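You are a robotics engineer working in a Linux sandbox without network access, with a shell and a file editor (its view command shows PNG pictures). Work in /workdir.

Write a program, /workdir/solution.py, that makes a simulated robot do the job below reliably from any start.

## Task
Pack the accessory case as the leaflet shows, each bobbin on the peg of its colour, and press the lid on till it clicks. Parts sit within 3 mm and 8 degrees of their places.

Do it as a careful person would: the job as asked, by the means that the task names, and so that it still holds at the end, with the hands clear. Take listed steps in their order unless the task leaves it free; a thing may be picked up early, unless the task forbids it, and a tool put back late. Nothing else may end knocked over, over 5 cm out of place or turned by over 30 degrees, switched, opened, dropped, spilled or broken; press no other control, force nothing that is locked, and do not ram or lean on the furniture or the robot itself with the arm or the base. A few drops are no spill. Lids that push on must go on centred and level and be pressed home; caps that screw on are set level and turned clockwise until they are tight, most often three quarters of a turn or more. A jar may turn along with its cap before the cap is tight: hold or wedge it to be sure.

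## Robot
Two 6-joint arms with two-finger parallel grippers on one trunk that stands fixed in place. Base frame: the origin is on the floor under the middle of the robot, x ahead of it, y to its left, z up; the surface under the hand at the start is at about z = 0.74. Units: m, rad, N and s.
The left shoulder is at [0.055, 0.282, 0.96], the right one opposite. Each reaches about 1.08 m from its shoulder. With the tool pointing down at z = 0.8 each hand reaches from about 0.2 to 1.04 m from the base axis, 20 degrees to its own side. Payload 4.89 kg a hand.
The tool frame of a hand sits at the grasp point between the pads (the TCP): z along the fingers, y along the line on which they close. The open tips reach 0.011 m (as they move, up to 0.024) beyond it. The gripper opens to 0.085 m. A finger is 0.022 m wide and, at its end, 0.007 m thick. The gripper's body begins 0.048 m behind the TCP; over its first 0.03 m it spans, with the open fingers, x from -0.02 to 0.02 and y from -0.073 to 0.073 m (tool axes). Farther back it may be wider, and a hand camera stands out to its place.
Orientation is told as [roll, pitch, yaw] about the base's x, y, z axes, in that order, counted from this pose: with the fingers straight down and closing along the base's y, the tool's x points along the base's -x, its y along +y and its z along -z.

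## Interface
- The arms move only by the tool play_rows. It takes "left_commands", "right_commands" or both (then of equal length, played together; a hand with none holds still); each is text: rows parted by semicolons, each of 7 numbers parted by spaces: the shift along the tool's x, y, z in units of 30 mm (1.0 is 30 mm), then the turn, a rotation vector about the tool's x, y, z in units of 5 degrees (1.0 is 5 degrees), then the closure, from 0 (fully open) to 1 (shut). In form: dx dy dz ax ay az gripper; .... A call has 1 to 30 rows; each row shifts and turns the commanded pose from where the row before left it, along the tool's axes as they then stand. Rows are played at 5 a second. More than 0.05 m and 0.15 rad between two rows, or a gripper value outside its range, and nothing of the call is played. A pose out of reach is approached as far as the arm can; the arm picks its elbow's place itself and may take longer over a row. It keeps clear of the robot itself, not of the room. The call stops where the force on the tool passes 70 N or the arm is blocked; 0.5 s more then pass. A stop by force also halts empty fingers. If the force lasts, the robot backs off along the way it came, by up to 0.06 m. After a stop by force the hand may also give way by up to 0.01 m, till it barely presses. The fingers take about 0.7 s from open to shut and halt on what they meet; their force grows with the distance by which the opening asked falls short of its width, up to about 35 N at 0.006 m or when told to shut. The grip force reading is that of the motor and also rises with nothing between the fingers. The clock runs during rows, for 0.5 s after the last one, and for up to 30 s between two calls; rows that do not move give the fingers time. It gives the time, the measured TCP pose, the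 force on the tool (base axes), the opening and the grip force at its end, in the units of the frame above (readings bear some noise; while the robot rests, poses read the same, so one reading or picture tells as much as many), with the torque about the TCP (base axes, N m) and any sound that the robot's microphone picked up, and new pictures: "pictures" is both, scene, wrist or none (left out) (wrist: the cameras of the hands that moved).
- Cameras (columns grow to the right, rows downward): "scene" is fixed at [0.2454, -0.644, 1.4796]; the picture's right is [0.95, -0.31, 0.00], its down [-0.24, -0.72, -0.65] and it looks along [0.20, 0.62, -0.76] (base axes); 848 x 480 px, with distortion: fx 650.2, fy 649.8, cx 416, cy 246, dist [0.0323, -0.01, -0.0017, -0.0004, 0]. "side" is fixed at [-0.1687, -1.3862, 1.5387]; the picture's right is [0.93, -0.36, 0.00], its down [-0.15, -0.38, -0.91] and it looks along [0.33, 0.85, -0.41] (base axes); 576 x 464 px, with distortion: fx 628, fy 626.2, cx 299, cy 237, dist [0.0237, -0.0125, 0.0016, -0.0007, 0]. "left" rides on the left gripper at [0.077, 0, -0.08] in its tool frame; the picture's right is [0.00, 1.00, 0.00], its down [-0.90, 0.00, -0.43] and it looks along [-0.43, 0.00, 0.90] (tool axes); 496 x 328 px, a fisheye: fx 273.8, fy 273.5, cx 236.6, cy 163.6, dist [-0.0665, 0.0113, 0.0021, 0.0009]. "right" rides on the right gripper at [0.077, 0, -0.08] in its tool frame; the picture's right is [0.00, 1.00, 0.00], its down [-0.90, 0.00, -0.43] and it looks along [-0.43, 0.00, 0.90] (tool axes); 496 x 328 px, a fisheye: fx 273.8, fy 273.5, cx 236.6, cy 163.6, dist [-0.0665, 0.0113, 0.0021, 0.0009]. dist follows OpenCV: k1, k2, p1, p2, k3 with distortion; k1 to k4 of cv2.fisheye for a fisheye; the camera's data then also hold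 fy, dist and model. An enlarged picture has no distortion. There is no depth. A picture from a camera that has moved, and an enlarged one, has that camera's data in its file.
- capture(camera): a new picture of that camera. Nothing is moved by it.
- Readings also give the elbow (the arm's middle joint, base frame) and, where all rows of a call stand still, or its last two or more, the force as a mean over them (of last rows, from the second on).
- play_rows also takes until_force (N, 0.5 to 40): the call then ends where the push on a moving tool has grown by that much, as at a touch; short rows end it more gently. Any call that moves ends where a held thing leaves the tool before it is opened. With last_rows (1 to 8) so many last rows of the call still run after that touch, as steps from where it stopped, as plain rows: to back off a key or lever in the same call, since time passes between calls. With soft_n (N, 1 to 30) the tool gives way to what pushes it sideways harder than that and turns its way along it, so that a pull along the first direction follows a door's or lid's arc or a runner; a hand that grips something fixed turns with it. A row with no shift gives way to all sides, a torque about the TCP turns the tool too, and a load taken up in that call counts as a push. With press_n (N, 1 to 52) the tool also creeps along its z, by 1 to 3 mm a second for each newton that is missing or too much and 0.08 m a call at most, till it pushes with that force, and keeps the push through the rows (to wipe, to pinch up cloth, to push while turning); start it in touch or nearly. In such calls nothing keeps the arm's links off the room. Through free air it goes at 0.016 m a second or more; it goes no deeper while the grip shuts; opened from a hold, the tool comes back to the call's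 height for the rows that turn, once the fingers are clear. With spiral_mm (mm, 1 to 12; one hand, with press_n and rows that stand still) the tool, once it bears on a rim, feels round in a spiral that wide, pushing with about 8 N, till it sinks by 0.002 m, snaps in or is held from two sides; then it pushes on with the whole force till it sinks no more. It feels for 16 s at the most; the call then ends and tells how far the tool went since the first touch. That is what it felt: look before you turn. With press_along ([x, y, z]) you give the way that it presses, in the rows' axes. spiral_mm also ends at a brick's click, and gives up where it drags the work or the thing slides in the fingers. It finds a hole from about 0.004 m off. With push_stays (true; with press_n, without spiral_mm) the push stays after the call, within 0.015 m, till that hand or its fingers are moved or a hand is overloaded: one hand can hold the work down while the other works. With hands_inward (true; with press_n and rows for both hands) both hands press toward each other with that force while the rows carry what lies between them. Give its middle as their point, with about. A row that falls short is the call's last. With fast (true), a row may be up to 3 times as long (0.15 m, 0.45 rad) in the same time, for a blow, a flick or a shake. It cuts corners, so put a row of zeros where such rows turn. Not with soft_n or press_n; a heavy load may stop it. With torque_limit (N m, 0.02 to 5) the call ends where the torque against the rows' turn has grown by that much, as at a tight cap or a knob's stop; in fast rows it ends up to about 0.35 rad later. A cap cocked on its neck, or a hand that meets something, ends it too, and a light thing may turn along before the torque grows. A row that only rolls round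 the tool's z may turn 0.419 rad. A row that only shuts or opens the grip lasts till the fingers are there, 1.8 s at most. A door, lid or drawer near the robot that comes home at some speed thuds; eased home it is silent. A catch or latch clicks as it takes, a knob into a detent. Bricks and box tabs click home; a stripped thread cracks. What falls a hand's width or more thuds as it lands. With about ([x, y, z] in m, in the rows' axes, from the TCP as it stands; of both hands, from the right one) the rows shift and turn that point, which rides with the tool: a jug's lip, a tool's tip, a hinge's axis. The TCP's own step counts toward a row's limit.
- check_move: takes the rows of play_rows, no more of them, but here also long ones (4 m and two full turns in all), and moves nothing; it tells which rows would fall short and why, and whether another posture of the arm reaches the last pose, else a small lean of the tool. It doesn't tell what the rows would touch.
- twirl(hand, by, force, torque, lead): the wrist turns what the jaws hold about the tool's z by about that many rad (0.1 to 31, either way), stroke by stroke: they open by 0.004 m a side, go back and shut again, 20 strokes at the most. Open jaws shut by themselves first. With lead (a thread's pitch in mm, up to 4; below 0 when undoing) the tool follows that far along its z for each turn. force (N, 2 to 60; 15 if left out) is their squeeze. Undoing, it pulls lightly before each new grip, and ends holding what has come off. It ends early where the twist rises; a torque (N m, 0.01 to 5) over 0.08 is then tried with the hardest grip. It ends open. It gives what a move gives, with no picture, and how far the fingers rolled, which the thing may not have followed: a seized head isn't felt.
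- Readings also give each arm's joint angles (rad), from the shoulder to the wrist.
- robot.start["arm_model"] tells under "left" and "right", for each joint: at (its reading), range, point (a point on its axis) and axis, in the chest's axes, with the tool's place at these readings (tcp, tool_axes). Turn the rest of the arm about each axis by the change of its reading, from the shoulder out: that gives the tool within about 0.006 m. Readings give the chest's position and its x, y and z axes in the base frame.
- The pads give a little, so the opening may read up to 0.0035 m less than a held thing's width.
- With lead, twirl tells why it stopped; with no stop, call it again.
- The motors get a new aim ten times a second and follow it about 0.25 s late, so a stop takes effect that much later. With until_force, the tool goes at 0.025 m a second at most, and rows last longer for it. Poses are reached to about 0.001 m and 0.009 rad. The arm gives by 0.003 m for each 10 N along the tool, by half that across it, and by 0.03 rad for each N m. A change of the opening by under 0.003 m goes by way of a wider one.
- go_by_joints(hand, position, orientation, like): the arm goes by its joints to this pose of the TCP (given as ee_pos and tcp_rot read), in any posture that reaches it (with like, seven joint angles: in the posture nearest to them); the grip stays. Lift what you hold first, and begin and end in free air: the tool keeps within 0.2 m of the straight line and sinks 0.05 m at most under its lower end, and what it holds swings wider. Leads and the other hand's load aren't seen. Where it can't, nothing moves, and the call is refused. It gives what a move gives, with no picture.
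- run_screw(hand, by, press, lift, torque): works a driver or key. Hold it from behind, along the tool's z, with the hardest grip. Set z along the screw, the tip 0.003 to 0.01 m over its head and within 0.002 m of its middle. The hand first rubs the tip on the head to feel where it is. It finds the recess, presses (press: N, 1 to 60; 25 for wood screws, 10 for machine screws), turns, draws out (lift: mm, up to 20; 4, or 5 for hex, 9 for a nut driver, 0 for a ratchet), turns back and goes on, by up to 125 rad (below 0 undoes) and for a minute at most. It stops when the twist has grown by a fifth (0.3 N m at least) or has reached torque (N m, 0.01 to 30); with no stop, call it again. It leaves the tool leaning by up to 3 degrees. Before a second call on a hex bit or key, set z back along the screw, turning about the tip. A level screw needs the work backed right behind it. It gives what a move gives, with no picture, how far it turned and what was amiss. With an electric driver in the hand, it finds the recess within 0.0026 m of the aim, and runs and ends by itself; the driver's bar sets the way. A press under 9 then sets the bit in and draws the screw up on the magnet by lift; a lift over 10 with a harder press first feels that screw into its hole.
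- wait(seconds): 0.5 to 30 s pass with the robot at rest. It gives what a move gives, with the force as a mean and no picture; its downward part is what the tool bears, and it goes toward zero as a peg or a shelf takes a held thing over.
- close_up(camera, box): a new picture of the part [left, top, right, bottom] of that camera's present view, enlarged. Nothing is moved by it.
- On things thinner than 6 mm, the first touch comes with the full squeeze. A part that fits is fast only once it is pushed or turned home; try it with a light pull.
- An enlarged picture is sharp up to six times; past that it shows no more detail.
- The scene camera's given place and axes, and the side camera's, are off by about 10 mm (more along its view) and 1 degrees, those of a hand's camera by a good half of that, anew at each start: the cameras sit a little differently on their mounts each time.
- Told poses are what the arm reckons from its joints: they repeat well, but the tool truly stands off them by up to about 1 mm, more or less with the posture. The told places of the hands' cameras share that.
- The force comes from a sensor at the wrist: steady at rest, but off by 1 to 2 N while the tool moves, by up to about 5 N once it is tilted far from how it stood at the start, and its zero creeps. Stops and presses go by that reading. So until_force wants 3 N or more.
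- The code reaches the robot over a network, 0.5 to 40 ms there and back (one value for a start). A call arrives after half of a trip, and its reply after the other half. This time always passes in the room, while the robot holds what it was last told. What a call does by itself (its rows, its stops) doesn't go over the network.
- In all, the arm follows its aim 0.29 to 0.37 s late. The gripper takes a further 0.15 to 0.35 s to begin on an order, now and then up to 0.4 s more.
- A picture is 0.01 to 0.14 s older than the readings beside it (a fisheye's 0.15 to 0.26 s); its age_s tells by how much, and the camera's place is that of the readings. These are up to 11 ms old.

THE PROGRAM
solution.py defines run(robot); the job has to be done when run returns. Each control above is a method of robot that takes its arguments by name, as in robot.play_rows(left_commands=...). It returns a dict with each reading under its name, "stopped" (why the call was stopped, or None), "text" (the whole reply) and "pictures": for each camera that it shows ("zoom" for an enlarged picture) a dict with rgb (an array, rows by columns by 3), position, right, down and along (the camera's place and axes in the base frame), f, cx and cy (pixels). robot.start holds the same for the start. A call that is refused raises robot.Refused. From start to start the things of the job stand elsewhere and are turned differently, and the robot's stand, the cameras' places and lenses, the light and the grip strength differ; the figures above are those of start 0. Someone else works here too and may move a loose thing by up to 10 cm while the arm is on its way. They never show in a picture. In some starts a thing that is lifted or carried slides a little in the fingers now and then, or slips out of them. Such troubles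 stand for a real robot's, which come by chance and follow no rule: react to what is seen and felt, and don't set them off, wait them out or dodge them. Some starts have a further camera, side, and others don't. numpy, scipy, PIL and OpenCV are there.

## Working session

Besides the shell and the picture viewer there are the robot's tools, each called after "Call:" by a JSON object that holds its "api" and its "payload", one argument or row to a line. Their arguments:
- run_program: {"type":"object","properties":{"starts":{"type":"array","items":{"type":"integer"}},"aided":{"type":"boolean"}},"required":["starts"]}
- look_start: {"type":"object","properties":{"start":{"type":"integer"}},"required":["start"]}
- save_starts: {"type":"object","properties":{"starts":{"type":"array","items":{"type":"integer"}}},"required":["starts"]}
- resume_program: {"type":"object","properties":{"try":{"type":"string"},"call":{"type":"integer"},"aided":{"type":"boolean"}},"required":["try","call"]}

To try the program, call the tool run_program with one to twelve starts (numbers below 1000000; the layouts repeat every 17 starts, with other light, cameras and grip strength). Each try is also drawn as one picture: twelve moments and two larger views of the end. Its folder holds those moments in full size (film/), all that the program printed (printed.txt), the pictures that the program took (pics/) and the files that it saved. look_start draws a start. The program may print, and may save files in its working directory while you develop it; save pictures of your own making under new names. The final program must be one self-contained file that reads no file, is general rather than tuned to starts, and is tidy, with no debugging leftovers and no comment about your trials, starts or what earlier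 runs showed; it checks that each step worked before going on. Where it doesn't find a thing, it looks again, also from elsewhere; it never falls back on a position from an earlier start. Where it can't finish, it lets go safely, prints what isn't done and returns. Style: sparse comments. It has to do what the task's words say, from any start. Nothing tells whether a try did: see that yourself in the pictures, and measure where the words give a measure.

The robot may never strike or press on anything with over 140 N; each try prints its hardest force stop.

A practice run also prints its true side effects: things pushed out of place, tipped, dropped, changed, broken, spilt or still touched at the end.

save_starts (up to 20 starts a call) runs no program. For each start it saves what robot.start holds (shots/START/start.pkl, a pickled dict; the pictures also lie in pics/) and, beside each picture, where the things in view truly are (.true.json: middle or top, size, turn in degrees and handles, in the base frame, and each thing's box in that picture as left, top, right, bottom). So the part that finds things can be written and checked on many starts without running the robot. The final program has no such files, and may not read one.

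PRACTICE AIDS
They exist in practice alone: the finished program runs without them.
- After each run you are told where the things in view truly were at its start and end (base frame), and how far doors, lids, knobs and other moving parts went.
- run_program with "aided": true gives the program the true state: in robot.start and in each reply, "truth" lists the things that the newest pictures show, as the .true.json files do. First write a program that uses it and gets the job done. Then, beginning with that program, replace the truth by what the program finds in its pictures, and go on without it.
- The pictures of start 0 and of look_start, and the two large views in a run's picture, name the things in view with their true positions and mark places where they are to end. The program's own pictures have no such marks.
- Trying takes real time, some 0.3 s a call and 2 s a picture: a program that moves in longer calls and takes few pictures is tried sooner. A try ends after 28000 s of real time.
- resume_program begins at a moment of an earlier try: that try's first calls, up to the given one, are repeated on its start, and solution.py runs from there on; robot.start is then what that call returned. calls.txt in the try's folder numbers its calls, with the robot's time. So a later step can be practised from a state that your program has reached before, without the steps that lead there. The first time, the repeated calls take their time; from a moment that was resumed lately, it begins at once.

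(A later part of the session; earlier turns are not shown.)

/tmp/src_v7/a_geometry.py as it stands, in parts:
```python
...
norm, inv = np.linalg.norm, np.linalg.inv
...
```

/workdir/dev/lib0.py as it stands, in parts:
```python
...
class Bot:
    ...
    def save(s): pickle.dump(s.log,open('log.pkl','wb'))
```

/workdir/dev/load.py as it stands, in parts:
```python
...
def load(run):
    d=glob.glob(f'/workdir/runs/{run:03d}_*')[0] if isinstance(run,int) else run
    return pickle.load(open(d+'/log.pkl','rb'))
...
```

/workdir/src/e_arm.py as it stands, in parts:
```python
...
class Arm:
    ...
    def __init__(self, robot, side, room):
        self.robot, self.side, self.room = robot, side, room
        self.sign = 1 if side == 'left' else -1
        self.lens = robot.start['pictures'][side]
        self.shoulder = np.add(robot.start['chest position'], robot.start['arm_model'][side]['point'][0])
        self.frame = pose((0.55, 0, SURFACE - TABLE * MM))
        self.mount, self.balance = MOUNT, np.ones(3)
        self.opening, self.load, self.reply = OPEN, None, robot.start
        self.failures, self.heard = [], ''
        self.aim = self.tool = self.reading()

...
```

Call:
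{"api": "run_program", "payload": {
  "starts": [101,102,103,104,105,106,107,108,109,110,111,112]
}}

```text
start 101: the program ran to its end; ended at 660 s after 399 calls; force stops 0; side effects: none; picture: runs/019_start101/film.png
truly, at the start (base frame, m): plastic bobbin middle [0.49, -0.055, 0.767], turned -90.0 degrees; plastic bobbin middle [0.49, -0.115, 0.767], turned -90.0 degrees; plastic bobbin middle [0.49, 0.005, 0.767], turned -90.0 degrees; spool stopper middle [0.457, -0.231, 0.761], turned 19.0 degrees; copper thimble middle [0.645, 0.26, 0.748], turned 168.0 degrees; tape measure middle [0.411, 0.226, 0.755], turned -53.0 degrees; oil dropper middle [0.41, 0.143, 0.776], turned 147.0 degrees; needle tube middle [0.68, 0.155, 0.765], turned 150.0 degrees; buttonhole slide middle [0.413, 0.027, 0.758], turned -6.0 degrees; cleaning brush middle [0.574, 0.206, 0.76], turned -117.0 degrees; case lid middle [0.528, -0.367, 0.775], turned 178.0 degrees; accessory case middle [0.62, -0.095, 0.767], turned -90.0 degrees; accessory board middle [0.575, -0.095, 0.753], turned -90.0 degrees; accessory leaflet middle [0.867, -0.004, 0.873], turned -91.0 degrees
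truly, at the end (base frame, m): plastic bobbin middle [0.614, -0.011, 0.774], turned -84.0 degrees; plastic bobbin middle [0.614, -0.047, 0.774], turned -100.0 degrees; plastic bobbin middle [0.615, -0.083, 0.774], turned -68.0 degrees; spool stopper middle [0.664, -0.08, 0.776], turned -26.0 degrees; copper thimble middle [0.572, -0.011, 0.778], turned -67.0 degrees; tape measure middle [0.665, -0.023, 0.77], turned -47.0 degrees; oil dropper middle [0.663, -0.153, 0.772], turned 1.0 degrees; needle tube middle [0.614, -0.153, 0.77], turned 0.0 degrees; buttonhole slide middle [0.572, -0.071, 0.77], turned 90.0 degrees; cleaning brush middle [0.573, -0.157, 0.769], turned -90.0 degrees; case lid middle [0.62, -0.096, 0.786], turned -90.0 degrees

start 102: the program ran to its end; ended at 808 s after 441 calls; force stops 0; side effects: none; picture: runs/019_start102/film.png
truly, at the start (base frame, m): plastic bobbin middle [0.34, 0.045, 0.767], turned -90.0 degrees; plastic bobbin middle [0.34, -0.015, 0.767], turned -90.0 degrees; plastic bobbin middle [0.34, 0.105, 0.767], turned -90.0 degrees; spool stopper middle [0.257, -0.079, 0.748], turned -125.0 degrees; copper thimble middle [0.331, -0.099, 0.763], turned -48.0 degrees; tape measure middle [0.286, 0.292, 0.761], turned 95.0 degrees; oil dropper middle [0.566, 0.341, 0.776], turned 41.0 degrees; needle tube middle [0.53, 0.255, 0.765], turned 150.0 degrees; buttonhole slide middle [0.463, 0.362, 0.748], turned 47.0 degrees; cleaning brush middle [0.259, 0.199, 0.754], turned -61.0 degrees; case lid middle [0.365, -0.268, 0.775], turned -15.0 degrees; accessory leaflet middle [0.709, 0.04, 0.873], turned -85.0 degrees; accessory case middle [0.47, 0.005, 0.767], turned -90.0 degrees; accessory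 board middle [0.425, 0.005, 0.753], turned -90.0 degrees
truly, at the end (base frame, m): plastic bobbin middle [0.464, 0.089, 0.774], turned 34.0 degrees; plastic bobbin middle [0.464, 0.053, 0.774], turned -161.0 degrees; plastic bobbin middle [0.464, 0.017, 0.774], turned -14.0 degrees; spool stopper middle [0.514, 0.021, 0.776], turned 96.0 degrees; copper thimble middle [0.422, 0.089, 0.778], turned 172.0 degrees; tape measure middle [0.514, 0.077, 0.77], turned 42.0 degrees; oil dropper middle [0.513, -0.052, 0.772], turned -85.0 degrees; needle tube middle [0.464, -0.053, 0.77], turned 0.0 degrees; buttonhole slide middle [0.422, 0.029, 0.77], turned -90.0 degrees; cleaning brush middle [0.422, -0.057, 0.769], turned -90.0 degrees; case lid middle [0.47, 0.005, 0.786], turned 90.0 degrees

start 103: the program ran to its end; ended at 774 s after 431 calls; force stops 0; side effects: none; picture: runs/019_start103/film.png
truly, at the start (base frame, m): plastic bobbin middle [0.44, 0.095, 0.767], turned -90.0 degrees; plastic bobbin middle [0.44, 0.035, 0.767], turned -90.0 degrees; plastic bobbin middle [0.44, 0.155, 0.767], turned -90.0 degrees; spool stopper middle [0.61, 0.22, 0.761], turned -21.0 degrees; copper thimble middle [0.464, 0.407, 0.75], turned 136.0 degrees; tape measure middle [0.403, 0.399, 0.748], turned 4.0 degrees; oil dropper middle [0.461, 0.217, 0.789], turned -29.0 degrees; needle tube middle [0.63, 0.305, 0.765], turned 160.0 degrees; buttonhole slide middle [0.396, 0.257, 0.761], turned 28.0 degrees; cleaning brush middle [0.515, 0.346, 0.76], turned -91.0 degrees; case lid middle [0.546, -0.207, 0.777], turned -105.0 degrees; accessory case middle [0.57, 0.055, 0.767], turned -90.0 degrees; accessory board middle [0.525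, 0.055, 0.753], turned -90.0 degrees; accessory leaflet middle [0.826, -0.026, 0.873], turned -94.0 degrees
truly, at the end (base frame, m): plastic bobbin middle [0.564, 0.139, 0.774], turned 53.0 degrees; plastic bobbin middle [0.564, 0.103, 0.774], turned 141.0 degrees; plastic bobbin middle [0.564, 0.067, 0.774], turned -84.0 degrees; spool stopper middle [0.614, 0.071, 0.776], turned -23.0 degrees; copper thimble middle [0.522, 0.139, 0.778], turned -63.0 degrees; tape measure middle [0.615, 0.127, 0.77], turned 171.0 degrees; oil dropper middle [0.616, -0.002, 0.772], turned 0.0 degrees; needle tube middle [0.563, -0.003, 0.77], turned 0.0 degrees; buttonhole slide middle [0.523, 0.079, 0.77], turned -90.0 degrees; cleaning brush middle [0.523, -0.007, 0.769], turned -90.0 degrees; case lid middle [0.57, 0.055, 0.786], turned -90.0 degrees

start 104: the program ran to its end; ended at 1001 s after 548 calls; force stops 0; side effects: none; picture: runs/019_start104/film.png
truly, at the start (base frame, m): plastic bobbin middle [0.49, 0.095, 0.767], turned -90.0 degrees; plastic bobbin middle [0.49, 0.035, 0.767], turned -90.0 degrees; plastic bobbin middle [0.49, 0.155, 0.767], turned -90.0 degrees; spool stopper middle [0.436, -0.095, 0.761], turned 77.0 degrees; copper thimble middle [0.772, 0.061, 0.748], turned -94.0 degrees; tape measure middle [0.623, 0.344, 0.761], turned 136.0 degrees; oil dropper middle [0.59, 0.404, 0.776], turned 172.0 degrees; needle tube middle [0.68, 0.305, 0.765], turned 166.0 degrees; buttonhole slide middle [0.408, 0.11, 0.748], turned -95.0 degrees; cleaning brush middle [0.679, 0.215, 0.76], turned 143.0 degrees; case lid middle [0.59, -0.167, 0.777], turned 0.0 degrees; accessory case middle [0.62, 0.055, 0.767],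 turned -90.0 degrees; accessory leaflet middle [0.871, -0.022, 0.873], turned -96.0 degrees; accessory board middle [0.575, 0.055, 0.753], turned -90.0 degrees
truly, at the end (base frame, m): plastic bobbin middle [0.614, 0.139, 0.774], turned -65.0 degrees; plastic bobbin middle [0.614, 0.103, 0.774], turned 13.0 degrees; plastic bobbin middle [0.614, 0.067, 0.774], turned 150.0 degrees; spool stopper middle [0.664, 0.071, 0.776], turned -138.0 degrees; copper thimble middle [0.572, 0.139, 0.778], turned -13.0 degrees; tape measure middle [0.664, 0.126, 0.77], turned 147.0 degrees; oil dropper middle [0.664, -0.003, 0.772], turned -180.0 degrees; needle tube middle [0.614, -0.003, 0.77], turned 0.0 degrees; buttonhole slide middle [0.572, 0.078, 0.77], turned 90.0 degrees; cleaning brush middle [0.572, -0.007, 0.769], turned -90.0 degrees; case lid middle [0.62, 0.055, 0.786], turned -90.0 degrees

start 105: the program ran to its end; ended at 813 s after 484 calls; force stops 0; side effects: none; picture: runs/019_start105/film.png
truly, at the start (base frame, m): plastic bobbin middle [0.34, 0.045, 0.767], turned -90.0 degrees; plastic bobbin middle [0.34, -0.015, 0.767], turned -90.0 degrees; plastic bobbin middle [0.34, 0.105, 0.767], turned -90.0 degrees; spool stopper middle [0.297, -0.11, 0.761], turned -86.0 degrees; copper thimble middle [0.25, 0.068, 0.75], turned -90.0 degrees; tape measure middle [0.306, 0.262, 0.761], turned -64.0 degrees; oil dropper middle [0.614, 0.27, 0.776], turned -98.0 degrees; needle tube middle [0.53, 0.255, 0.765], turned 146.0 degrees; buttonhole slide middle [0.342, 0.358, 0.748], turned 90.0 degrees; cleaning brush middle [0.371, -0.055, 0.76], turned 92.0 degrees; case lid middle [0.424, -0.292, 0.777], turned -149.0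 degrees; accessory case middle [0.47, 0.005, 0.767], turned -90.0 degrees; accessory board middle [0.425, 0.005, 0.753], turned -90.0 degrees; accessory leaflet middle [0.742, 0.054, 0.873], turned -91.0 degrees
truly, at the end (base frame, m): plastic bobbin middle [0.464, 0.089, 0.774], turned 127.0 degrees; plastic bobbin middle [0.464, 0.053, 0.774], turned -11.0 degrees; plastic bobbin middle [0.464, 0.017, 0.774], turned 27.0 degrees; spool stopper middle [0.514, 0.021, 0.776], turned -127.0 degrees; copper thimble middle [0.422, 0.089, 0.778], turned -85.0 degrees; tape measure middle [0.515, 0.077, 0.77], turned -141.0 degrees; oil dropper middle [0.513, -0.052, 0.772], turned 0.0 degrees; needle tube middle [0.463, -0.053, 0.77], turned 0.0 degrees; buttonhole slide middle [0.422, 0.029, 0.77], turned 90.0 degrees; cleaning brush middle [0.422, -0.057, 0.769], turned -90.0 degrees; case lid middle [0.47, 0.005, 0.786], turned -90.0 degrees

start 106: the program ran to its end; ended at 805 s after 468 calls; force stops 0; side effects: none; picture: runs/019_start106/film.png
truly, at the start (base frame, m): plastic bobbin middle [0.39, -0.055, 0.767], turned -90.0 degrees; plastic bobbin middle [0.39, -0.115, 0.767], turned -90.0 degrees; plastic bobbin middle [0.39, 0.005, 0.767], turned -90.0 degrees; spool stopper middle [0.468, 0.151, 0.761], turned -14.0 degrees; copper thimble middle [0.347, -0.101, 0.763], turned -109.0 degrees; tape measure middle [0.545, 0.251, 0.748], turned 8.0 degrees; oil dropper middle [0.345, 0.019, 0.789], turned 84.0 degrees; needle tube middle [0.58, 0.155, 0.765], turned 139.0 degrees; buttonhole slide middle [0.433, 0.232, 0.757], turned -97.0 degrees; cleaning brush middle [0.365, 0.195, 0.76], turned -128.0 degrees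; case lid middle [0.435, -0.341, 0.777], turned -171.0 degrees; accessory leaflet middle [0.785, -0.116, 0.873], turned -92.0 degrees; accessory case middle [0.52, -0.095, 0.767], turned -90.0 degrees; accessory board middle [0.475, -0.095, 0.753], turned -90.0 degrees
truly, at the end (base frame, m): plastic bobbin middle [0.515, -0.011, 0.774], turned 177.0 degrees; plastic bobbin middle [0.514, -0.047, 0.774], turned 97.0 degrees; plastic bobbin middle [0.514, -0.084, 0.774], turned -7.0 degrees; spool stopper middle [0.564, -0.079, 0.776], turned 86.0 degrees; copper thimble middle [0.472, -0.011, 0.778], turned 52.0 degrees; tape measure middle [0.565, -0.023, 0.77], turned -4.0 degrees; oil dropper middle [0.565, -0.153, 0.772], turned -180.0 degrees; needle tube middle [0.514, -0.153, 0.77], turned 0.0 degrees; buttonhole slide middle [0.473, -0.072, 0.77], turned -90.0 degrees; cleaning brush middle [0.472, -0.157, 0.769], turned -90.0 degrees; case lid middle [0.52, -0.095, 0.786], turned 90.0 degrees

start 107: the program ran to its end; ended at 679 s after 400 calls; force stops 0; side effects: none; picture: runs/019_start107/film.png
truly, at the start (base frame, m): plastic bobbin middle [0.54, -0.005, 0.767], turned -90.0 degrees; plastic bobbin middle [0.54, -0.065, 0.767], turned -90.0 degrees; plastic bobbin middle [0.54, 0.055, 0.767], turned -90.0 degrees; spool stopper middle [0.493, -0.125, 0.761], turned 18.0 degrees; copper thimble middle [0.451, 0.249, 0.75], turned 44.0 degrees; tape measure middle [0.645, 0.301, 0.748], turned 90.0 degrees; oil dropper middle [0.715, 0.284, 0.776], turned -167.0 degrees; needle tube middle [0.73, 0.205, 0.765], turned 121.0 degrees; buttonhole slide middle [0.554, 0.234, 0.761], turned 146.0 degrees;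 cleaning brush middle [0.518, 0.125, 0.76], turned 172.0 degrees; case lid middle [0.555, -0.284, 0.777], turned -175.0 degrees; accessory board middle [0.625, -0.045, 0.753], turned -90.0 degrees; accessory case middle [0.67, -0.045, 0.767], turned -90.0 degrees
truly, at the end (base frame, m): plastic bobbin middle [0.664, 0.039, 0.774], turned -35.0 degrees; plastic bobbin middle [0.664, 0.003, 0.774], turned -88.0 degrees; plastic bobbin middle [0.664, -0.033, 0.774], turned -39.0 degrees; spool stopper middle [0.714, -0.029, 0.776], turned 52.0 degrees; copper thimble middle [0.622, 0.039, 0.778], turned 144.0 degrees; tape measure middle [0.714, 0.027, 0.77], turned 81.0 degrees; oil dropper middle [0.714, -0.103, 0.772], turned 1.0 degrees; needle tube middle [0.663, -0.103, 0.77], turned -1.0 degrees; buttonhole slide middle [0.622, -0.021, 0.77], turned 90.0 degrees; cleaning brush middle [0.622, -0.107, 0.769], turned -90.0 degrees; case lid middle [0.67, -0.045, 0.786], turned -90.0 degrees

start 108: the program ran to its end; ended at 655 s after 391 calls; force stops 0; side effects: none; picture: runs/019_start108/film.png
truly, at the start (base frame, m): plastic bobbin middle [0.54, 0.095, 0.767], turned -90.0 degrees; plastic bobbin middle [0.54, 0.035, 0.767], turned -90.0 degrees; plastic bobbin middle [0.54, 0.155, 0.767], turned -90.0 degrees; spool stopper middle [0.595, 0.2, 0.761], turned -124.0 degrees; copper thimble middle [0.722, 0.205, 0.763], turned -121.0 degrees; tape measure middle [0.459, 0.261, 0.756], turned 13.0 degrees; oil dropper middle [0.653, 0.205, 0.789], turned -76.0 degrees; needle tube middle [0.73, 0.305, 0.765], turned 154.0 degrees; buttonhole slide middle [0.463, 0.151, 0.758], turned -49.0 degrees; cleaning brush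 middle [0.641, 0.393, 0.747], turned 27.0 degrees; case lid middle [0.634, -0.231, 0.777], turned 52.0 degrees; accessory case middle [0.67, 0.055, 0.767], turned -90.0 degrees; accessory board middle [0.625, 0.055, 0.753], turned -90.0 degrees; accessory leaflet middle [0.943, 0.059, 0.873], turned -74.0 degrees
truly, at the end (base frame, m): plastic bobbin middle [0.664, 0.139, 0.774], turned -82.0 degrees; plastic bobbin middle [0.664, 0.103, 0.774], turned -85.0 degrees; plastic bobbin middle [0.664, 0.067, 0.774], turned -89.0 degrees; spool stopper middle [0.714, 0.071, 0.776], turned -124.0 degrees; copper thimble middle [0.622, 0.139, 0.778], turned -114.0 degrees; tape measure middle [0.715, 0.127, 0.77], turned -63.0 degrees; oil dropper middle [0.714, -0.003, 0.772], turned 0.0 degrees; needle tube middle [0.664, -0.003, 0.77], turned 0.0 degrees; buttonhole slide middle [0.622, 0.078, 0.77], turned 90.0 degrees; cleaning brush middle [0.623, -0.007, 0.769], turned -90.0 degrees; case lid middle [0.67, 0.055, 0.786], turned -90.0 degrees

start 109: the program ran to its end; ended at 747 s after 443 calls; force stops 0; side effects: none; picture: runs/019_start109/film.png
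truly, at the start (base frame, m): plastic bobbin middle [0.39, -0.055, 0.767], turned -90.0 degrees; plastic bobbin middle [0.39, -0.115, 0.767], turned -90.0 degrees; plastic bobbin middle [0.39, 0.005, 0.767], turned -90.0 degrees; spool stopper middle [0.297, -0.123, 0.748], turned -120.0 degrees; copper thimble middle [0.404, 0.178, 0.763], turned -140.0 degrees; tape measure middle [0.316, 0.055, 0.758], turned 93.0 degrees; oil dropper middle [0.478, 0.17, 0.789], turned 76.0 degrees; needle tube middle [0.58, 0.155, 0.765], turned 155.0 degrees; buttonhole slide middle [0.503, 0.125, 0.761], turned -5.0 degrees; cleaning brush middle [0.361, 0.243, 0.747], turned 36.0 degrees; case lid middle [0.464, -0.366, 0.777], turned 82.0 degrees; accessory case middle [0.52, -0.095, 0.767], turned -90.0 degrees; accessory board middle [0.475, -0.095, 0.753], turned -90.0 degrees; accessory leaflet middle [0.796, -0.091, 0.873], turned -84.0 degrees
truly, at the end (base frame, m): plastic bobbin middle [0.514, -0.011, 0.774], turned -56.0 degrees; plastic bobbin middle [0.514, -0.047, 0.774], turned -74.0 degrees; plastic bobbin middle [0.514, -0.083, 0.774], turned 9.0 degrees; spool stopper middle [0.564, -0.079, 0.776], turned 86.0 degrees; copper thimble middle [0.472, -0.011, 0.778], turned -96.0 degrees; tape measure middle [0.564, -0.022, 0.77], turned -28.0 degrees; oil dropper middle [0.565, -0.153, 0.772], turned 180.0 degrees; needle tube middle [0.514, -0.153, 0.77], turned -180.0 degrees; buttonhole slide middle [0.472, -0.071, 0.77], turned 90.0 degrees; cleaning brush middle [0.472, -0.158, 0.769], turned -90.0 degrees; case lid middle [0.52, -0.095, 0.786], turned 90.0 degrees

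start 110: the program ran to its end; ended at 701 s after 413 calls; force stops 0; side effects: none; picture: runs/019_start110/film.png
truly, at the start (base frame, m): plastic bobbin middle [0.39, 0.045, 0.767], turned -90.0 degrees; plastic bobbin middle [0.39, -0.015, 0.767], turned -90.0 degrees; plastic bobbin middle [0.39, 0.105, 0.767], turned -90.0 degrees; spool stopper middle [0.346, -0.063, 0.761], turned 177.0 degrees; copper thimble middle [0.367, 0.357, 0.75], turned 66.0 degrees; tape measure middle [0.5, 0.268, 0.761], turned 110.0 degrees; oil dropper middle [0.613, 0.348, 0.776], turned -165.0 degrees; needle tube middle [0.58, 0.255, 0.765], turned 149.0 degrees; buttonhole slide middle [0.312, 0.021, 0.757], turned 115.0 degrees; cleaning brush middle [0.504, 0.164, 0.76], turned 55.0 degrees; case lid middle [0.442, -0.252, 0.777], turned 147.0 degrees; accessory case middle [0.52, 0.005, 0.767], turned -90.0 degrees; accessory leaflet middle [0.775, -0.041, 0.873], turned -80.0 degrees; accessory board middle [0.475, 0.005, 0.753], turned -90.0 degrees
truly, at the end (base frame, m): plastic bobbin middle [0.514, 0.089, 0.774], turned 31.0 degrees; plastic bobbin middle [0.514, 0.053, 0.774], turned 9.0 degrees; plastic bobbin middle [0.514, 0.017, 0.774], turned -94.0 degrees; spool stopper middle [0.564, 0.021, 0.776], turned -165.0 degrees; copper thimble middle [0.472, 0.089, 0.778], turned 33.0 degrees; tape measure middle [0.564, 0.078, 0.77], turned 138.0 degrees; oil dropper middle [0.562, -0.053, 0.772], turned 180.0 degrees; needle tube middle [0.514, -0.053, 0.77], turned -180.0 degrees; buttonhole slide middle [0.472, 0.028, 0.77], turned -90.0 degrees; cleaning brush middle [0.473, -0.057, 0.769], turned -90.0 degrees; case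 lid middle [0.52, 0.005, 0.786], turned -90.0 degrees

start 111: the program ran to its end; ended at 705 s after 417 calls; force stops 0; side effects: none; picture: runs/019_start111/film.png
truly, at the start (base frame, m): plastic bobbin middle [0.44, 0.145, 0.767], turned -90.0 degrees; plastic bobbin middle [0.44, 0.085, 0.767], turned -90.0 degrees; plastic bobbin middle [0.44, 0.205, 0.767], turned -90.0 degrees; spool stopper middle [0.4, 0.04, 0.761], turned -90.0 degrees; copper thimble middle [0.384, -0.05, 0.763], turned -88.0 degrees; tape measure middle [0.363, 0.348, 0.757], turned 88.0 degrees; oil dropper middle [0.715, 0.405, 0.776], turned -112.0 degrees; needle tube middle [0.63, 0.355, 0.765], turned 150.0 degrees; buttonhole slide middle [0.381, 0.157, 0.761], turned -177.0 degrees; cleaning brush middle [0.578, 0.381, 0.76], turned 108.0 degrees; case lid middle [0.522, -0.213, 0.776], turned -177.0 degrees; accessory case middle [0.57, 0.105, 0.767], turned -90.0 degrees; accessory board middle [0.525, 0.105, 0.753], turned -90.0 degrees; accessory leaflet middle [0.839, 0.118, 0.873], turned -101.0 degrees
truly, at the end (base frame, m): plastic bobbin middle [0.565, 0.189, 0.774], turned -36.0 degrees; plastic bobbin middle [0.564, 0.153, 0.774], turned -85.0 degrees; plastic bobbin middle [0.564, 0.117, 0.774], turned 28.0 degrees; spool stopper middle [0.614, 0.121, 0.776], turned -60.0 degrees; copper thimble middle [0.522, 0.189, 0.778], turned -135.0 degrees; tape measure middle [0.614, 0.177, 0.77], turned 119.0 degrees; oil dropper middle [0.613, 0.047, 0.772], turned 180.0 degrees; needle tube middle [0.563, 0.047, 0.77], turned 180.0 degrees; buttonhole slide middle [0.523, 0.129, 0.77], turned -90.0 degrees; cleaning brush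 middle [0.522, 0.043, 0.769], turned -90.0 degrees; case lid middle [0.57, 0.105, 0.786], turned -90.0 degrees

start 112: the program ran to its end; ended at 837 s after 451 calls; force stops 0; side effects: none; picture: runs/019_start112/film.png
truly, at the start (base frame, m): plastic bobbin middle [0.39, 0.145, 0.767], turned -90.0 degrees; plastic bobbin middle [0.39, 0.085, 0.767], turned -90.0 degrees; plastic bobbin middle [0.39, 0.205, 0.767], turned -90.0 degrees; spool stopper middle [0.317, 0.059, 0.757], turned 176.0 degrees; copper thimble middle [0.361, -0.002, 0.763], turned -167.0 degrees; tape measure middle [0.314, 0.12, 0.757], turned 176.0 degrees; oil dropper middle [0.325, 0.439, 0.776], turned -33.0 degrees; needle tube middle [0.58, 0.355, 0.765], turned 156.0 degrees; buttonhole slide middle [0.352, 0.279, 0.761], turned -127.0 degrees; cleaning brush middle [0.526, 0.363, 0.76], turned -109.0 degrees; case lid middle [0.494, -0.214, 0.776], turned -176.0 degrees; accessory case middle [0.52, 0.105, 0.767], turned -90.0 degrees; accessory board middle [0.475, 0.105, 0.753], turned -90.0 degrees; accessory leaflet middle [0.772, 0.149, 0.873], turned -96.0 degrees
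truly, at the end (base frame, m): plastic bobbin middle [0.514, 0.189, 0.774], turned 157.0 degrees; plastic bobbin middle [0.514, 0.153, 0.774], turned 14.0 degrees; plastic bobbin middle [0.514, 0.117, 0.774], turned -39.0 degrees; spool stopper middle [0.564, 0.121, 0.776], turned 26.0 degrees; copper thimble middle [0.472, 0.189, 0.778], turned 37.0 degrees; tape measure middle [0.564, 0.177, 0.77], turned -108.0 degrees; oil dropper middle [0.564, 0.048, 0.772], turned 0.0 degrees; needle tube middle [0.514, 0.048, 0.77], turned 180.0 degrees; buttonhole slide middle [0.472, 0.129, 0.77], turned -90.0 degrees; cleaning brush middle [0.472, 0.044, 0.769], turned -90.0 degrees; case lid middle [0.52, 0.105, 0.786], turned -90.0 degrees
```

```bash
cd /workdir; md5sum solution.py; ls runs/019_start101; ls runs/019_start101/pics | tail -8; tail -22 runs/019_start101/calls.txt | cut -c1-220; for r in runs/019_*; do echo $r "printed: $(wc -c < $r/printed.txt)" "snap: $(grep -c -i 'snap\|click' $r/calls.txt)" "thud: $(grep -c -i 'thud' $r/calls.txt)"; done
```

```text
8fdf845caa04cde8ed61ec29ed33cf5b  solution.py
calls.txt
film
film.png
pics
printed.txt
solution.py
431_zoom.json
431_zoom.png
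432_zoom.json
432_zoom.png
434_zoom.json
434_zoom.png
435_zoom.json
435_zoom.png
378 625.1 s play_rows
379 625.1 s close_up
380 626.4 s play_rows
381 629.2 s play_rows
382 631.6 s play_rows
383 633.4 s play_rows
384 633.5 s check_move
385 633.6 s check_move
386 639.2 s play_rows
387 639.3 s close_up
388 639.4 s close_up
389 642.1 s play_rows
390 642.1 s close_up
391 642.2 s close_up
392 643.5 s play_rows
393 646.0 s play_rows
394 648.6 s play_rows
395 650.5 s play_rows
396 652.7 s play_rows
397 655.1 s play_rows
398 655.2 s check_move
399 660.0 s play_rows
runs/019_start101 printed: 0 snap: 0 thud: 0
runs/019_start102 printed: 0 snap: 0 thud: 0
runs/019_start103 printed: 0 snap: 0 thud: 0
runs/019_start104 printed: 0 snap: 0 thud: 0
runs/019_start105 printed: 0 snap: 0 thud: 0
runs/019_start106 printed: 0 snap: 0 thud: 0
runs/019_start107 printed: 0 snap: 0 thud: 0
runs/019_start108 printed: 0 snap: 0 thud: 0
runs/019_start109 printed: 0 snap: 0 thud: 0
runs/019_start110 printed: 0 snap: 0 thud: 0
runs/019_start111 printed: 0 snap: 0 thud: 0
runs/019_start112 printed: 0 snap: 0 thud: 0
```

```bash
cd /workdir; cat > dev/final_sheet.py <<'EOF'
# the last whole-case picture of each try, straightened
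import sys,glob,json,pickle,numpy as np,cv2
from PIL import Image
ims=[]
for r in sorted(glob.glob('runs/%s_*'%sys.argv[1])):
    s=int(r.split('start')[-1]);c=None
    for f in glob.glob(f'shots/{s%17}/pics/*.true.json'):
        for t in json.load(open(f))['things']:
            if t['name']=='accessory case': c=np.array([*t['centre'][:2],0.772])
    for f in sorted(glob.glob(r+'/pics/*_zoom.json'),key=lambda f:-int(f.split('/')[-1].split('_')[0])):
        j=json.load(open(f));im=np.array(Image.open(f[:-4]+'png').convert('RGB'))
        R=np.array([j[k] for k in('right','down','along')]);p=R@(c-j['position'])
        if .24<np.linalg.norm(p)<.31 and np.hypot(*p[:2])/p[2]<.45:
            u,v=np.meshgrid(np.linspace(.125,-.125,400),np.linspace(.085,-.085,272))
            P=(np.dstack([c[0]+v,c[1]+u,0*u+c[2]])-j['position'])@R.T
            x,y=j['cx']+j['f']*P[...,0]/P[...,2],j['cy']+j['f']*P[...,1]/P[...,2]
            if x.min()<-60 or y.min()<-60 or x.max()>im.shape[1]+60 or y.max()>im.shape[0]+60: continue
            o=cv2.remap(im,x.astype('f4'),y.astype('f4'),cv2.INTER_CUBIC);cv2.putText(o,str(s),(3,14),0,.5,(255,0,255),1,cv2.LINE_AA);ims.append(o);break
    else: print('none',r)
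while len(ims)%3: ims.append(0*ims[0])
Image.fromarray(np.vstack([np.hstack(ims[i:i+3]) for i in range(0,len(ims),3)])).save('view/final_%s.png'%sys.argv[1])
EOF
python dev/final_sheet.py 019; ls -la view/final_019.png
```

```text
none runs/019_start111
-rw-r--r-- 1 agent agent 1550960 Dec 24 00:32 view/final_019.png
```

View /workdir/view/final_019.png

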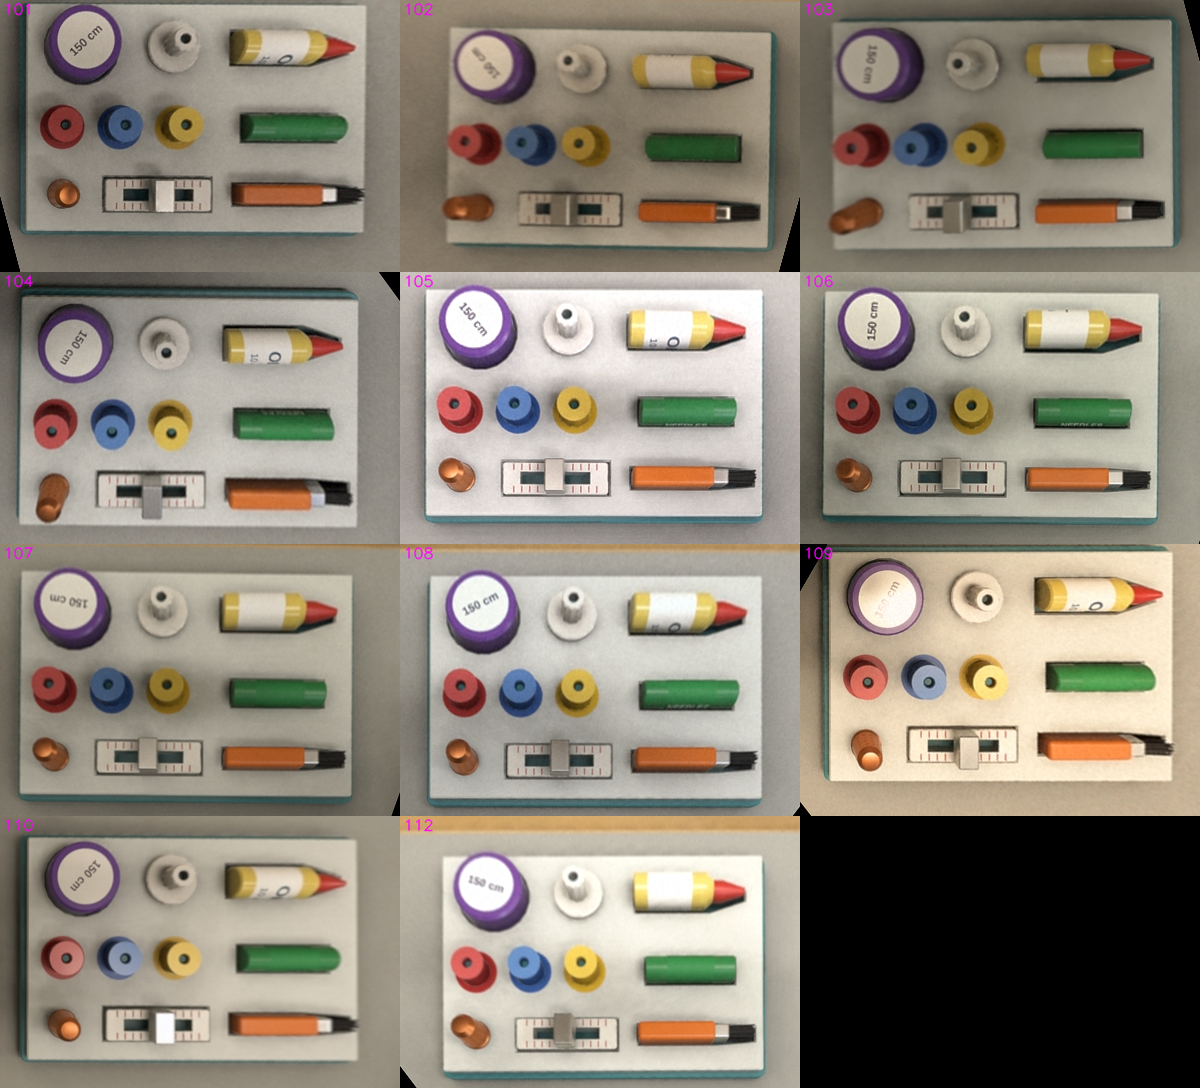

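View /workdir/runs/019_start104/film.png

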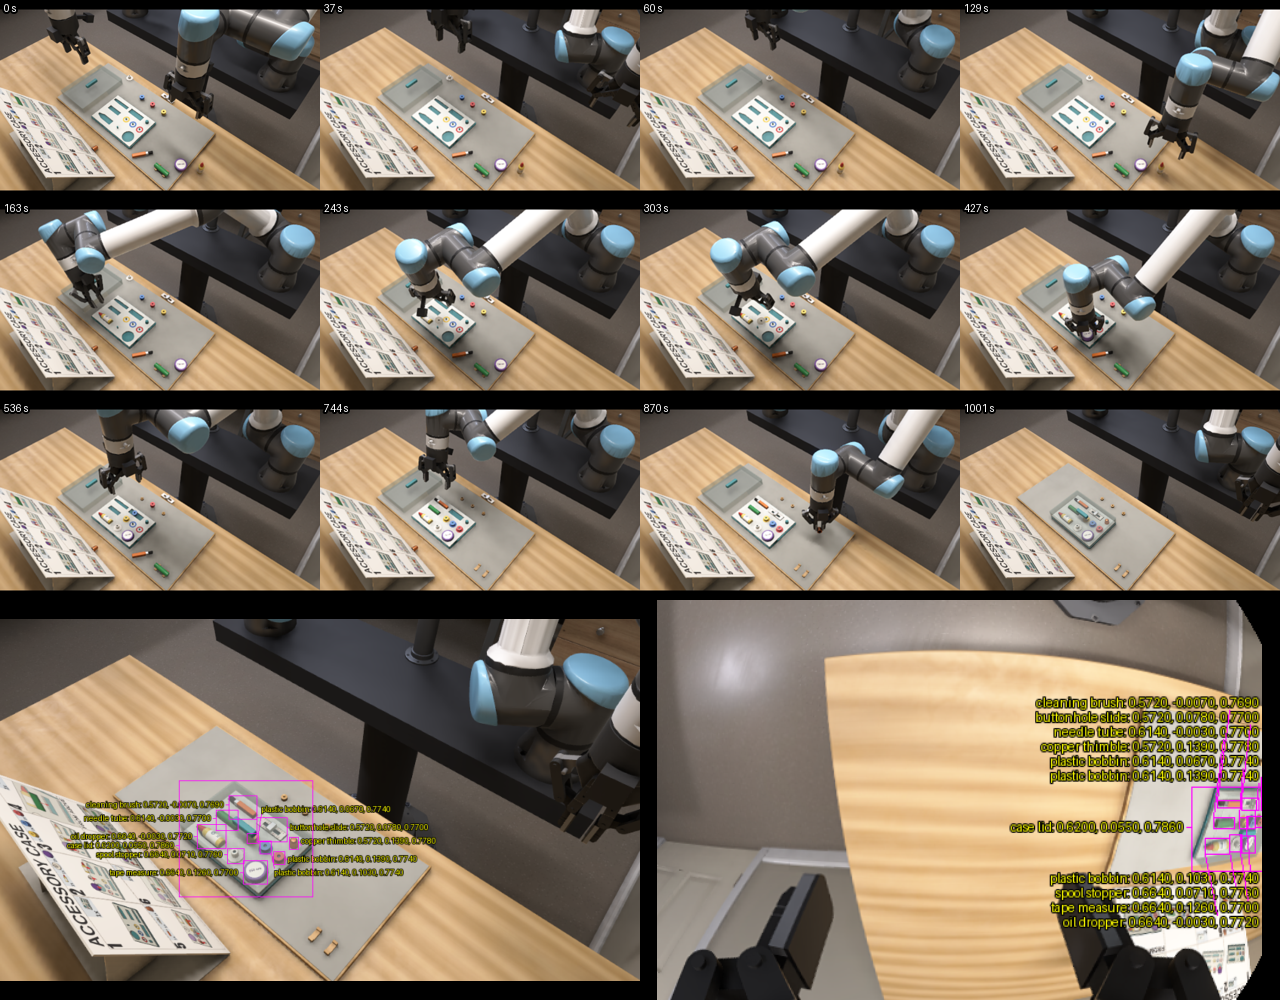

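```bash
cd /workdir; cat > dev/story.py <<'EOF'
# from the pictures of a try without log: where the hand camera was, in order
import sys,glob,json,numpy as np
def story(r):
    s=int(r.split('start')[-1]);c=None
    for f in glob.glob(f'shots/{s%17}/pics/*.true.json'):
        for t in json.load(open(f))['things']:
            if t['name']=='accessory case': c=np.array([*t['centre'][:2],0.768])
    times=[float(l.split()[1]) for l in open(r+'/calls.txt') if l.rstrip().endswith('close_up')]
    out=[]
    for f,t in zip(sorted(glob.glob(r+'/pics/*_zoom.json'),key=lambda f:int(f.split('/')[-1].split('_')[0])),times):
        j=json.load(open(f));out.append((f[:-4]+'png',t,(np.array(j['position'])-c)*1e3,j))
    return out
if __name__=='__main__':
    from PIL import Image,ImageDraw
    r=glob.glob('runs/%s'%sys.argv[1])[0];S=[e for e in story(r) if float(sys.argv[2])<=e[1]<=float(sys.argv[3])]
    n=190;cols=7;M=Image.new('RGB',(cols*n,-(-len(S)//cols)*n))
    for k,(f,t,p,j) in enumerate(S):
        im=Image.open(f).convert('RGB');im.thumbnail((n,n));ImageDraw.Draw(im).text((2,2),'%.0f'%t,fill=(255,0,255));M.paste(im,(k%cols*n,k//cols*n))
    M.save('view/a.png');print(len(S))
EOF
python - <<'EOF'
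import sys;sys.path.insert(0,'dev')
from story import *
for r in sorted(glob.glob('runs/019_*')):
    S=story(r);pairs=[S[i][1] for i in range(len(S)-1) if np.linalg.norm(S[i][2]-S[i+1][2])<.5]
    g=[]
    for t in pairs:
        if g and t-g[-1][-1]<6: g[-1].append(t)
        else: g.append([t])
    print(r[-3:],len(S),'pics; seat alignments:',len(g),' '.join('%.0f'%x[0]+('*%d'%len(x) if len(x)!=2 else '') for x in g))
EOF
python dev/story.py 019_start104 150 400
```

```text
101 117 pics; seat alignments: 13 20*1 47*1 142 189 238 284 336 387 435 483 531 581 639
102 128 pics; seat alignments: 13 20*1 48*1 147 196 281 327 387 437 496 547*3 613 714 788
103 126 pics; seat alignments: 13 21*1 48*1 148 241 328 375 430 482 529 578 634 694 753
104 148 pics; seat alignments: 13 21*1 49*1 152 372 423 477 567 624 675 724 817 914 980
105 138 pics; seat alignments: 14 21*1 48*1 128 176 230 319 369 423 477*5 533 584 649 728 792
106 132 pics; seat alignments: 13 20*1 46*1 154 198 329 378 465 524 566 620 671 720 784
107 119 pics; seat alignments: 13 20*1 48*1 145 195 266 310 353 398 446 497 545 595 658
108 117 pics; seat alignments: 13 22*1 49*1 137 180 234 282 328 377 425 471 521 568 632
109 129 pics; seat alignments: 13 20*1 47*1 178 228 287 336 385 434 524 579 624 667 724
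110 123 pics; seat alignments: 13 21*1 48*1 152 199 287 331 379 428 476 525 571 622 681
111 121 pics; seat alignments: 13 21*1 49*1 131 174 235 281 326 372 423 472 518 615 684
112 130 pics; seat alignments: 13 23*1 50*1 188 240 314 368 427 482 537 581 707 754 816
31
```

View /workdir/view/a.png

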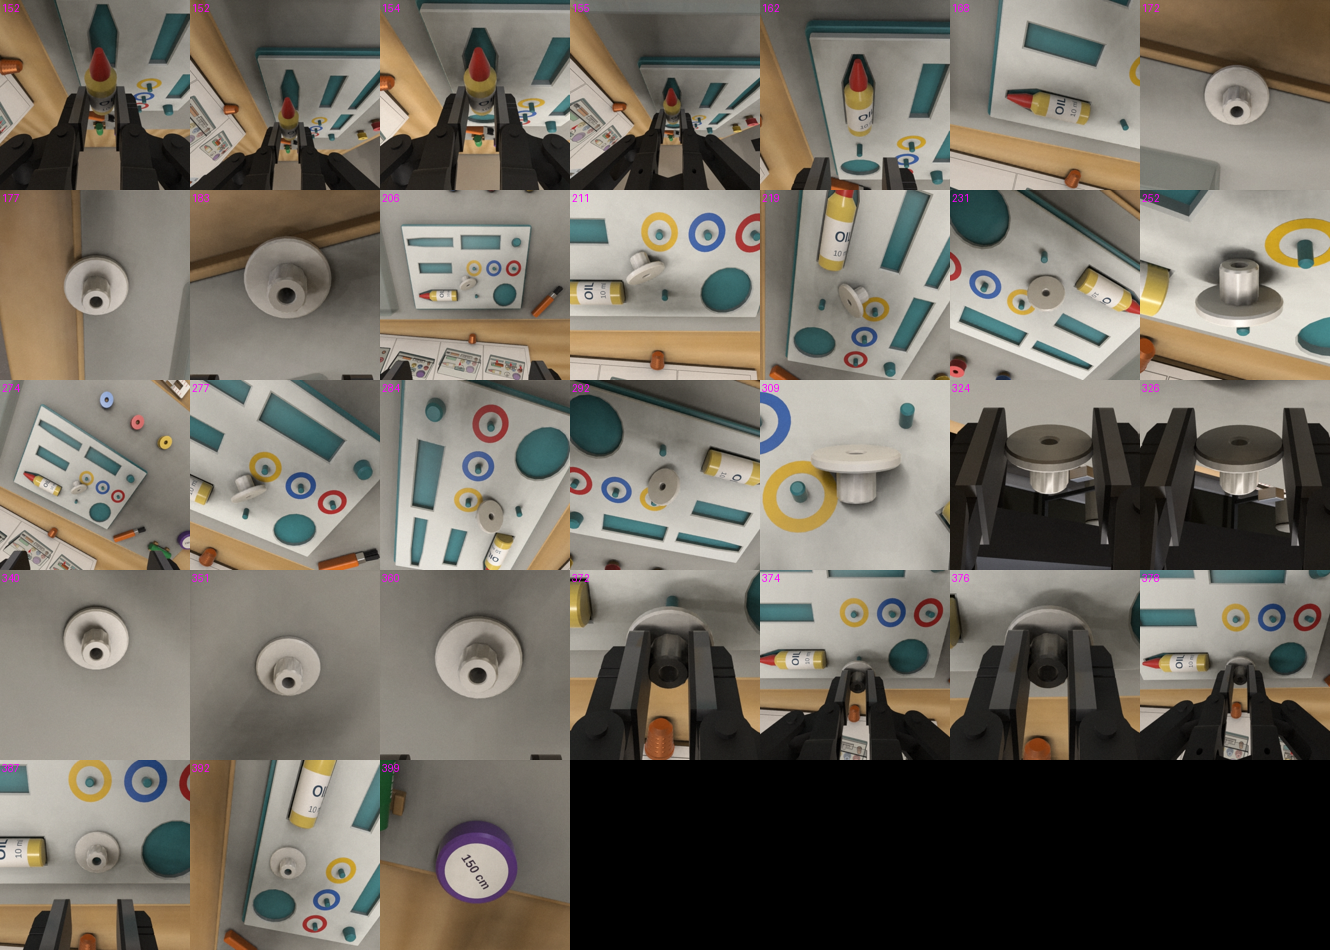

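```bash
cd /workdir; cat > dev/gaps.py <<'EOF'
import sys;sys.path.insert(0,'dev')
from story import *
from PIL import Image,ImageDraw
rows=[]
for r in sorted(glob.glob('runs/%s_*'%sys.argv[1])):
    S=story(r);g=[]
    for i in range(len(S)-1):
        if np.linalg.norm(S[i][2]-S[i+1][2])<.5 and S[i][1]>60:
            if g and S[i][1]-S[g[-1][-1]][1]<6: g[-1].append(i)
            else: g.append([i])
    for k,(a,b) in enumerate(zip(g,g[1:])):
        extra=b[0]-a[-1]-2
        if extra>(7 if k==len(g)-2 else 6) or len(b)>2: rows.append((r[-3:],S[a[-1]+4:b[-1]+1]));print(r[-3:],'after',k+1,'pics',extra,'aligns',len(b),'t %.0f'%S[b[0]][1])
    print(r[-3:],'seatings',len(g),'pics before the first',g[0][0])
n=104;cols=14;lines=[(s,S[i:i+cols]) for s,S in rows if s not in sys.argv[2:] for i in range(0,len(S),cols)]
for p in range(0,len(lines),10):
    M=Image.new('RGB',(cols*n,len(lines[p:p+10])*n))
    for y,(s,S) in enumerate(lines[p:p+10]):
        for k,(f,t,_,j) in enumerate(S):
            im=Image.open(f).convert('RGB');im.thumbnail((n,n));ImageDraw.Draw(im).text((2,2),'%s %.0f'%(s,t),fill=(255,0,255));M.paste(im,(k*n,y*n))
    M.save('view/gaps%d.png'%(p//10))
print(len(lines),'lines')
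EOF
python dev/gaps.py 019
```

```text
101 seatings 11 pics before the first 21
102 after 2 pics 7 aligns 2 t 281
102 after 7 pics 5 aligns 3 t 547
102 after 9 pics 12 aligns 2 t 714
102 seatings 11 pics before the first 21
103 after 1 pics 12 aligns 2 t 241
103 after 2 pics 7 aligns 2 t 328
103 seatings 11 pics before the first 21
104 after 1 pics 20 aligns 2 t 372
104 after 4 pics 9 aligns 2 t 567
104 after 8 pics 10 aligns 2 t 817
104 after 9 pics 10 aligns 2 t 914
104 seatings 11 pics before the first 23
105 after 3 pics 9 aligns 2 t 319
105 after 6 pics 5 aligns 5 t 477
105 after 10 pics 9 aligns 2 t 728
105 seatings 12 pics before the first 21
106 after 2 pics 14 aligns 2 t 329
106 after 4 pics 9 aligns 2 t 465
106 seatings 11 pics before the first 23
107 after 2 pics 7 aligns 2 t 266
107 seatings 11 pics before the first 21
108 seatings 11 pics before the first 21
109 after 6 pics 12 aligns 2 t 524
109 seatings 11 pics before the first 26
110 after 2 pics 9 aligns 2 t 287
110 seatings 11 pics before the first 23
111 after 9 pics 9 aligns 2 t 615
111 seatings 11 pics before the first 21
112 after 2 pics 7 aligns 2 t 314
112 after 8 pics 13 aligns 2 t 707
112 seatings 11 pics before the first 24
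22 lines
```

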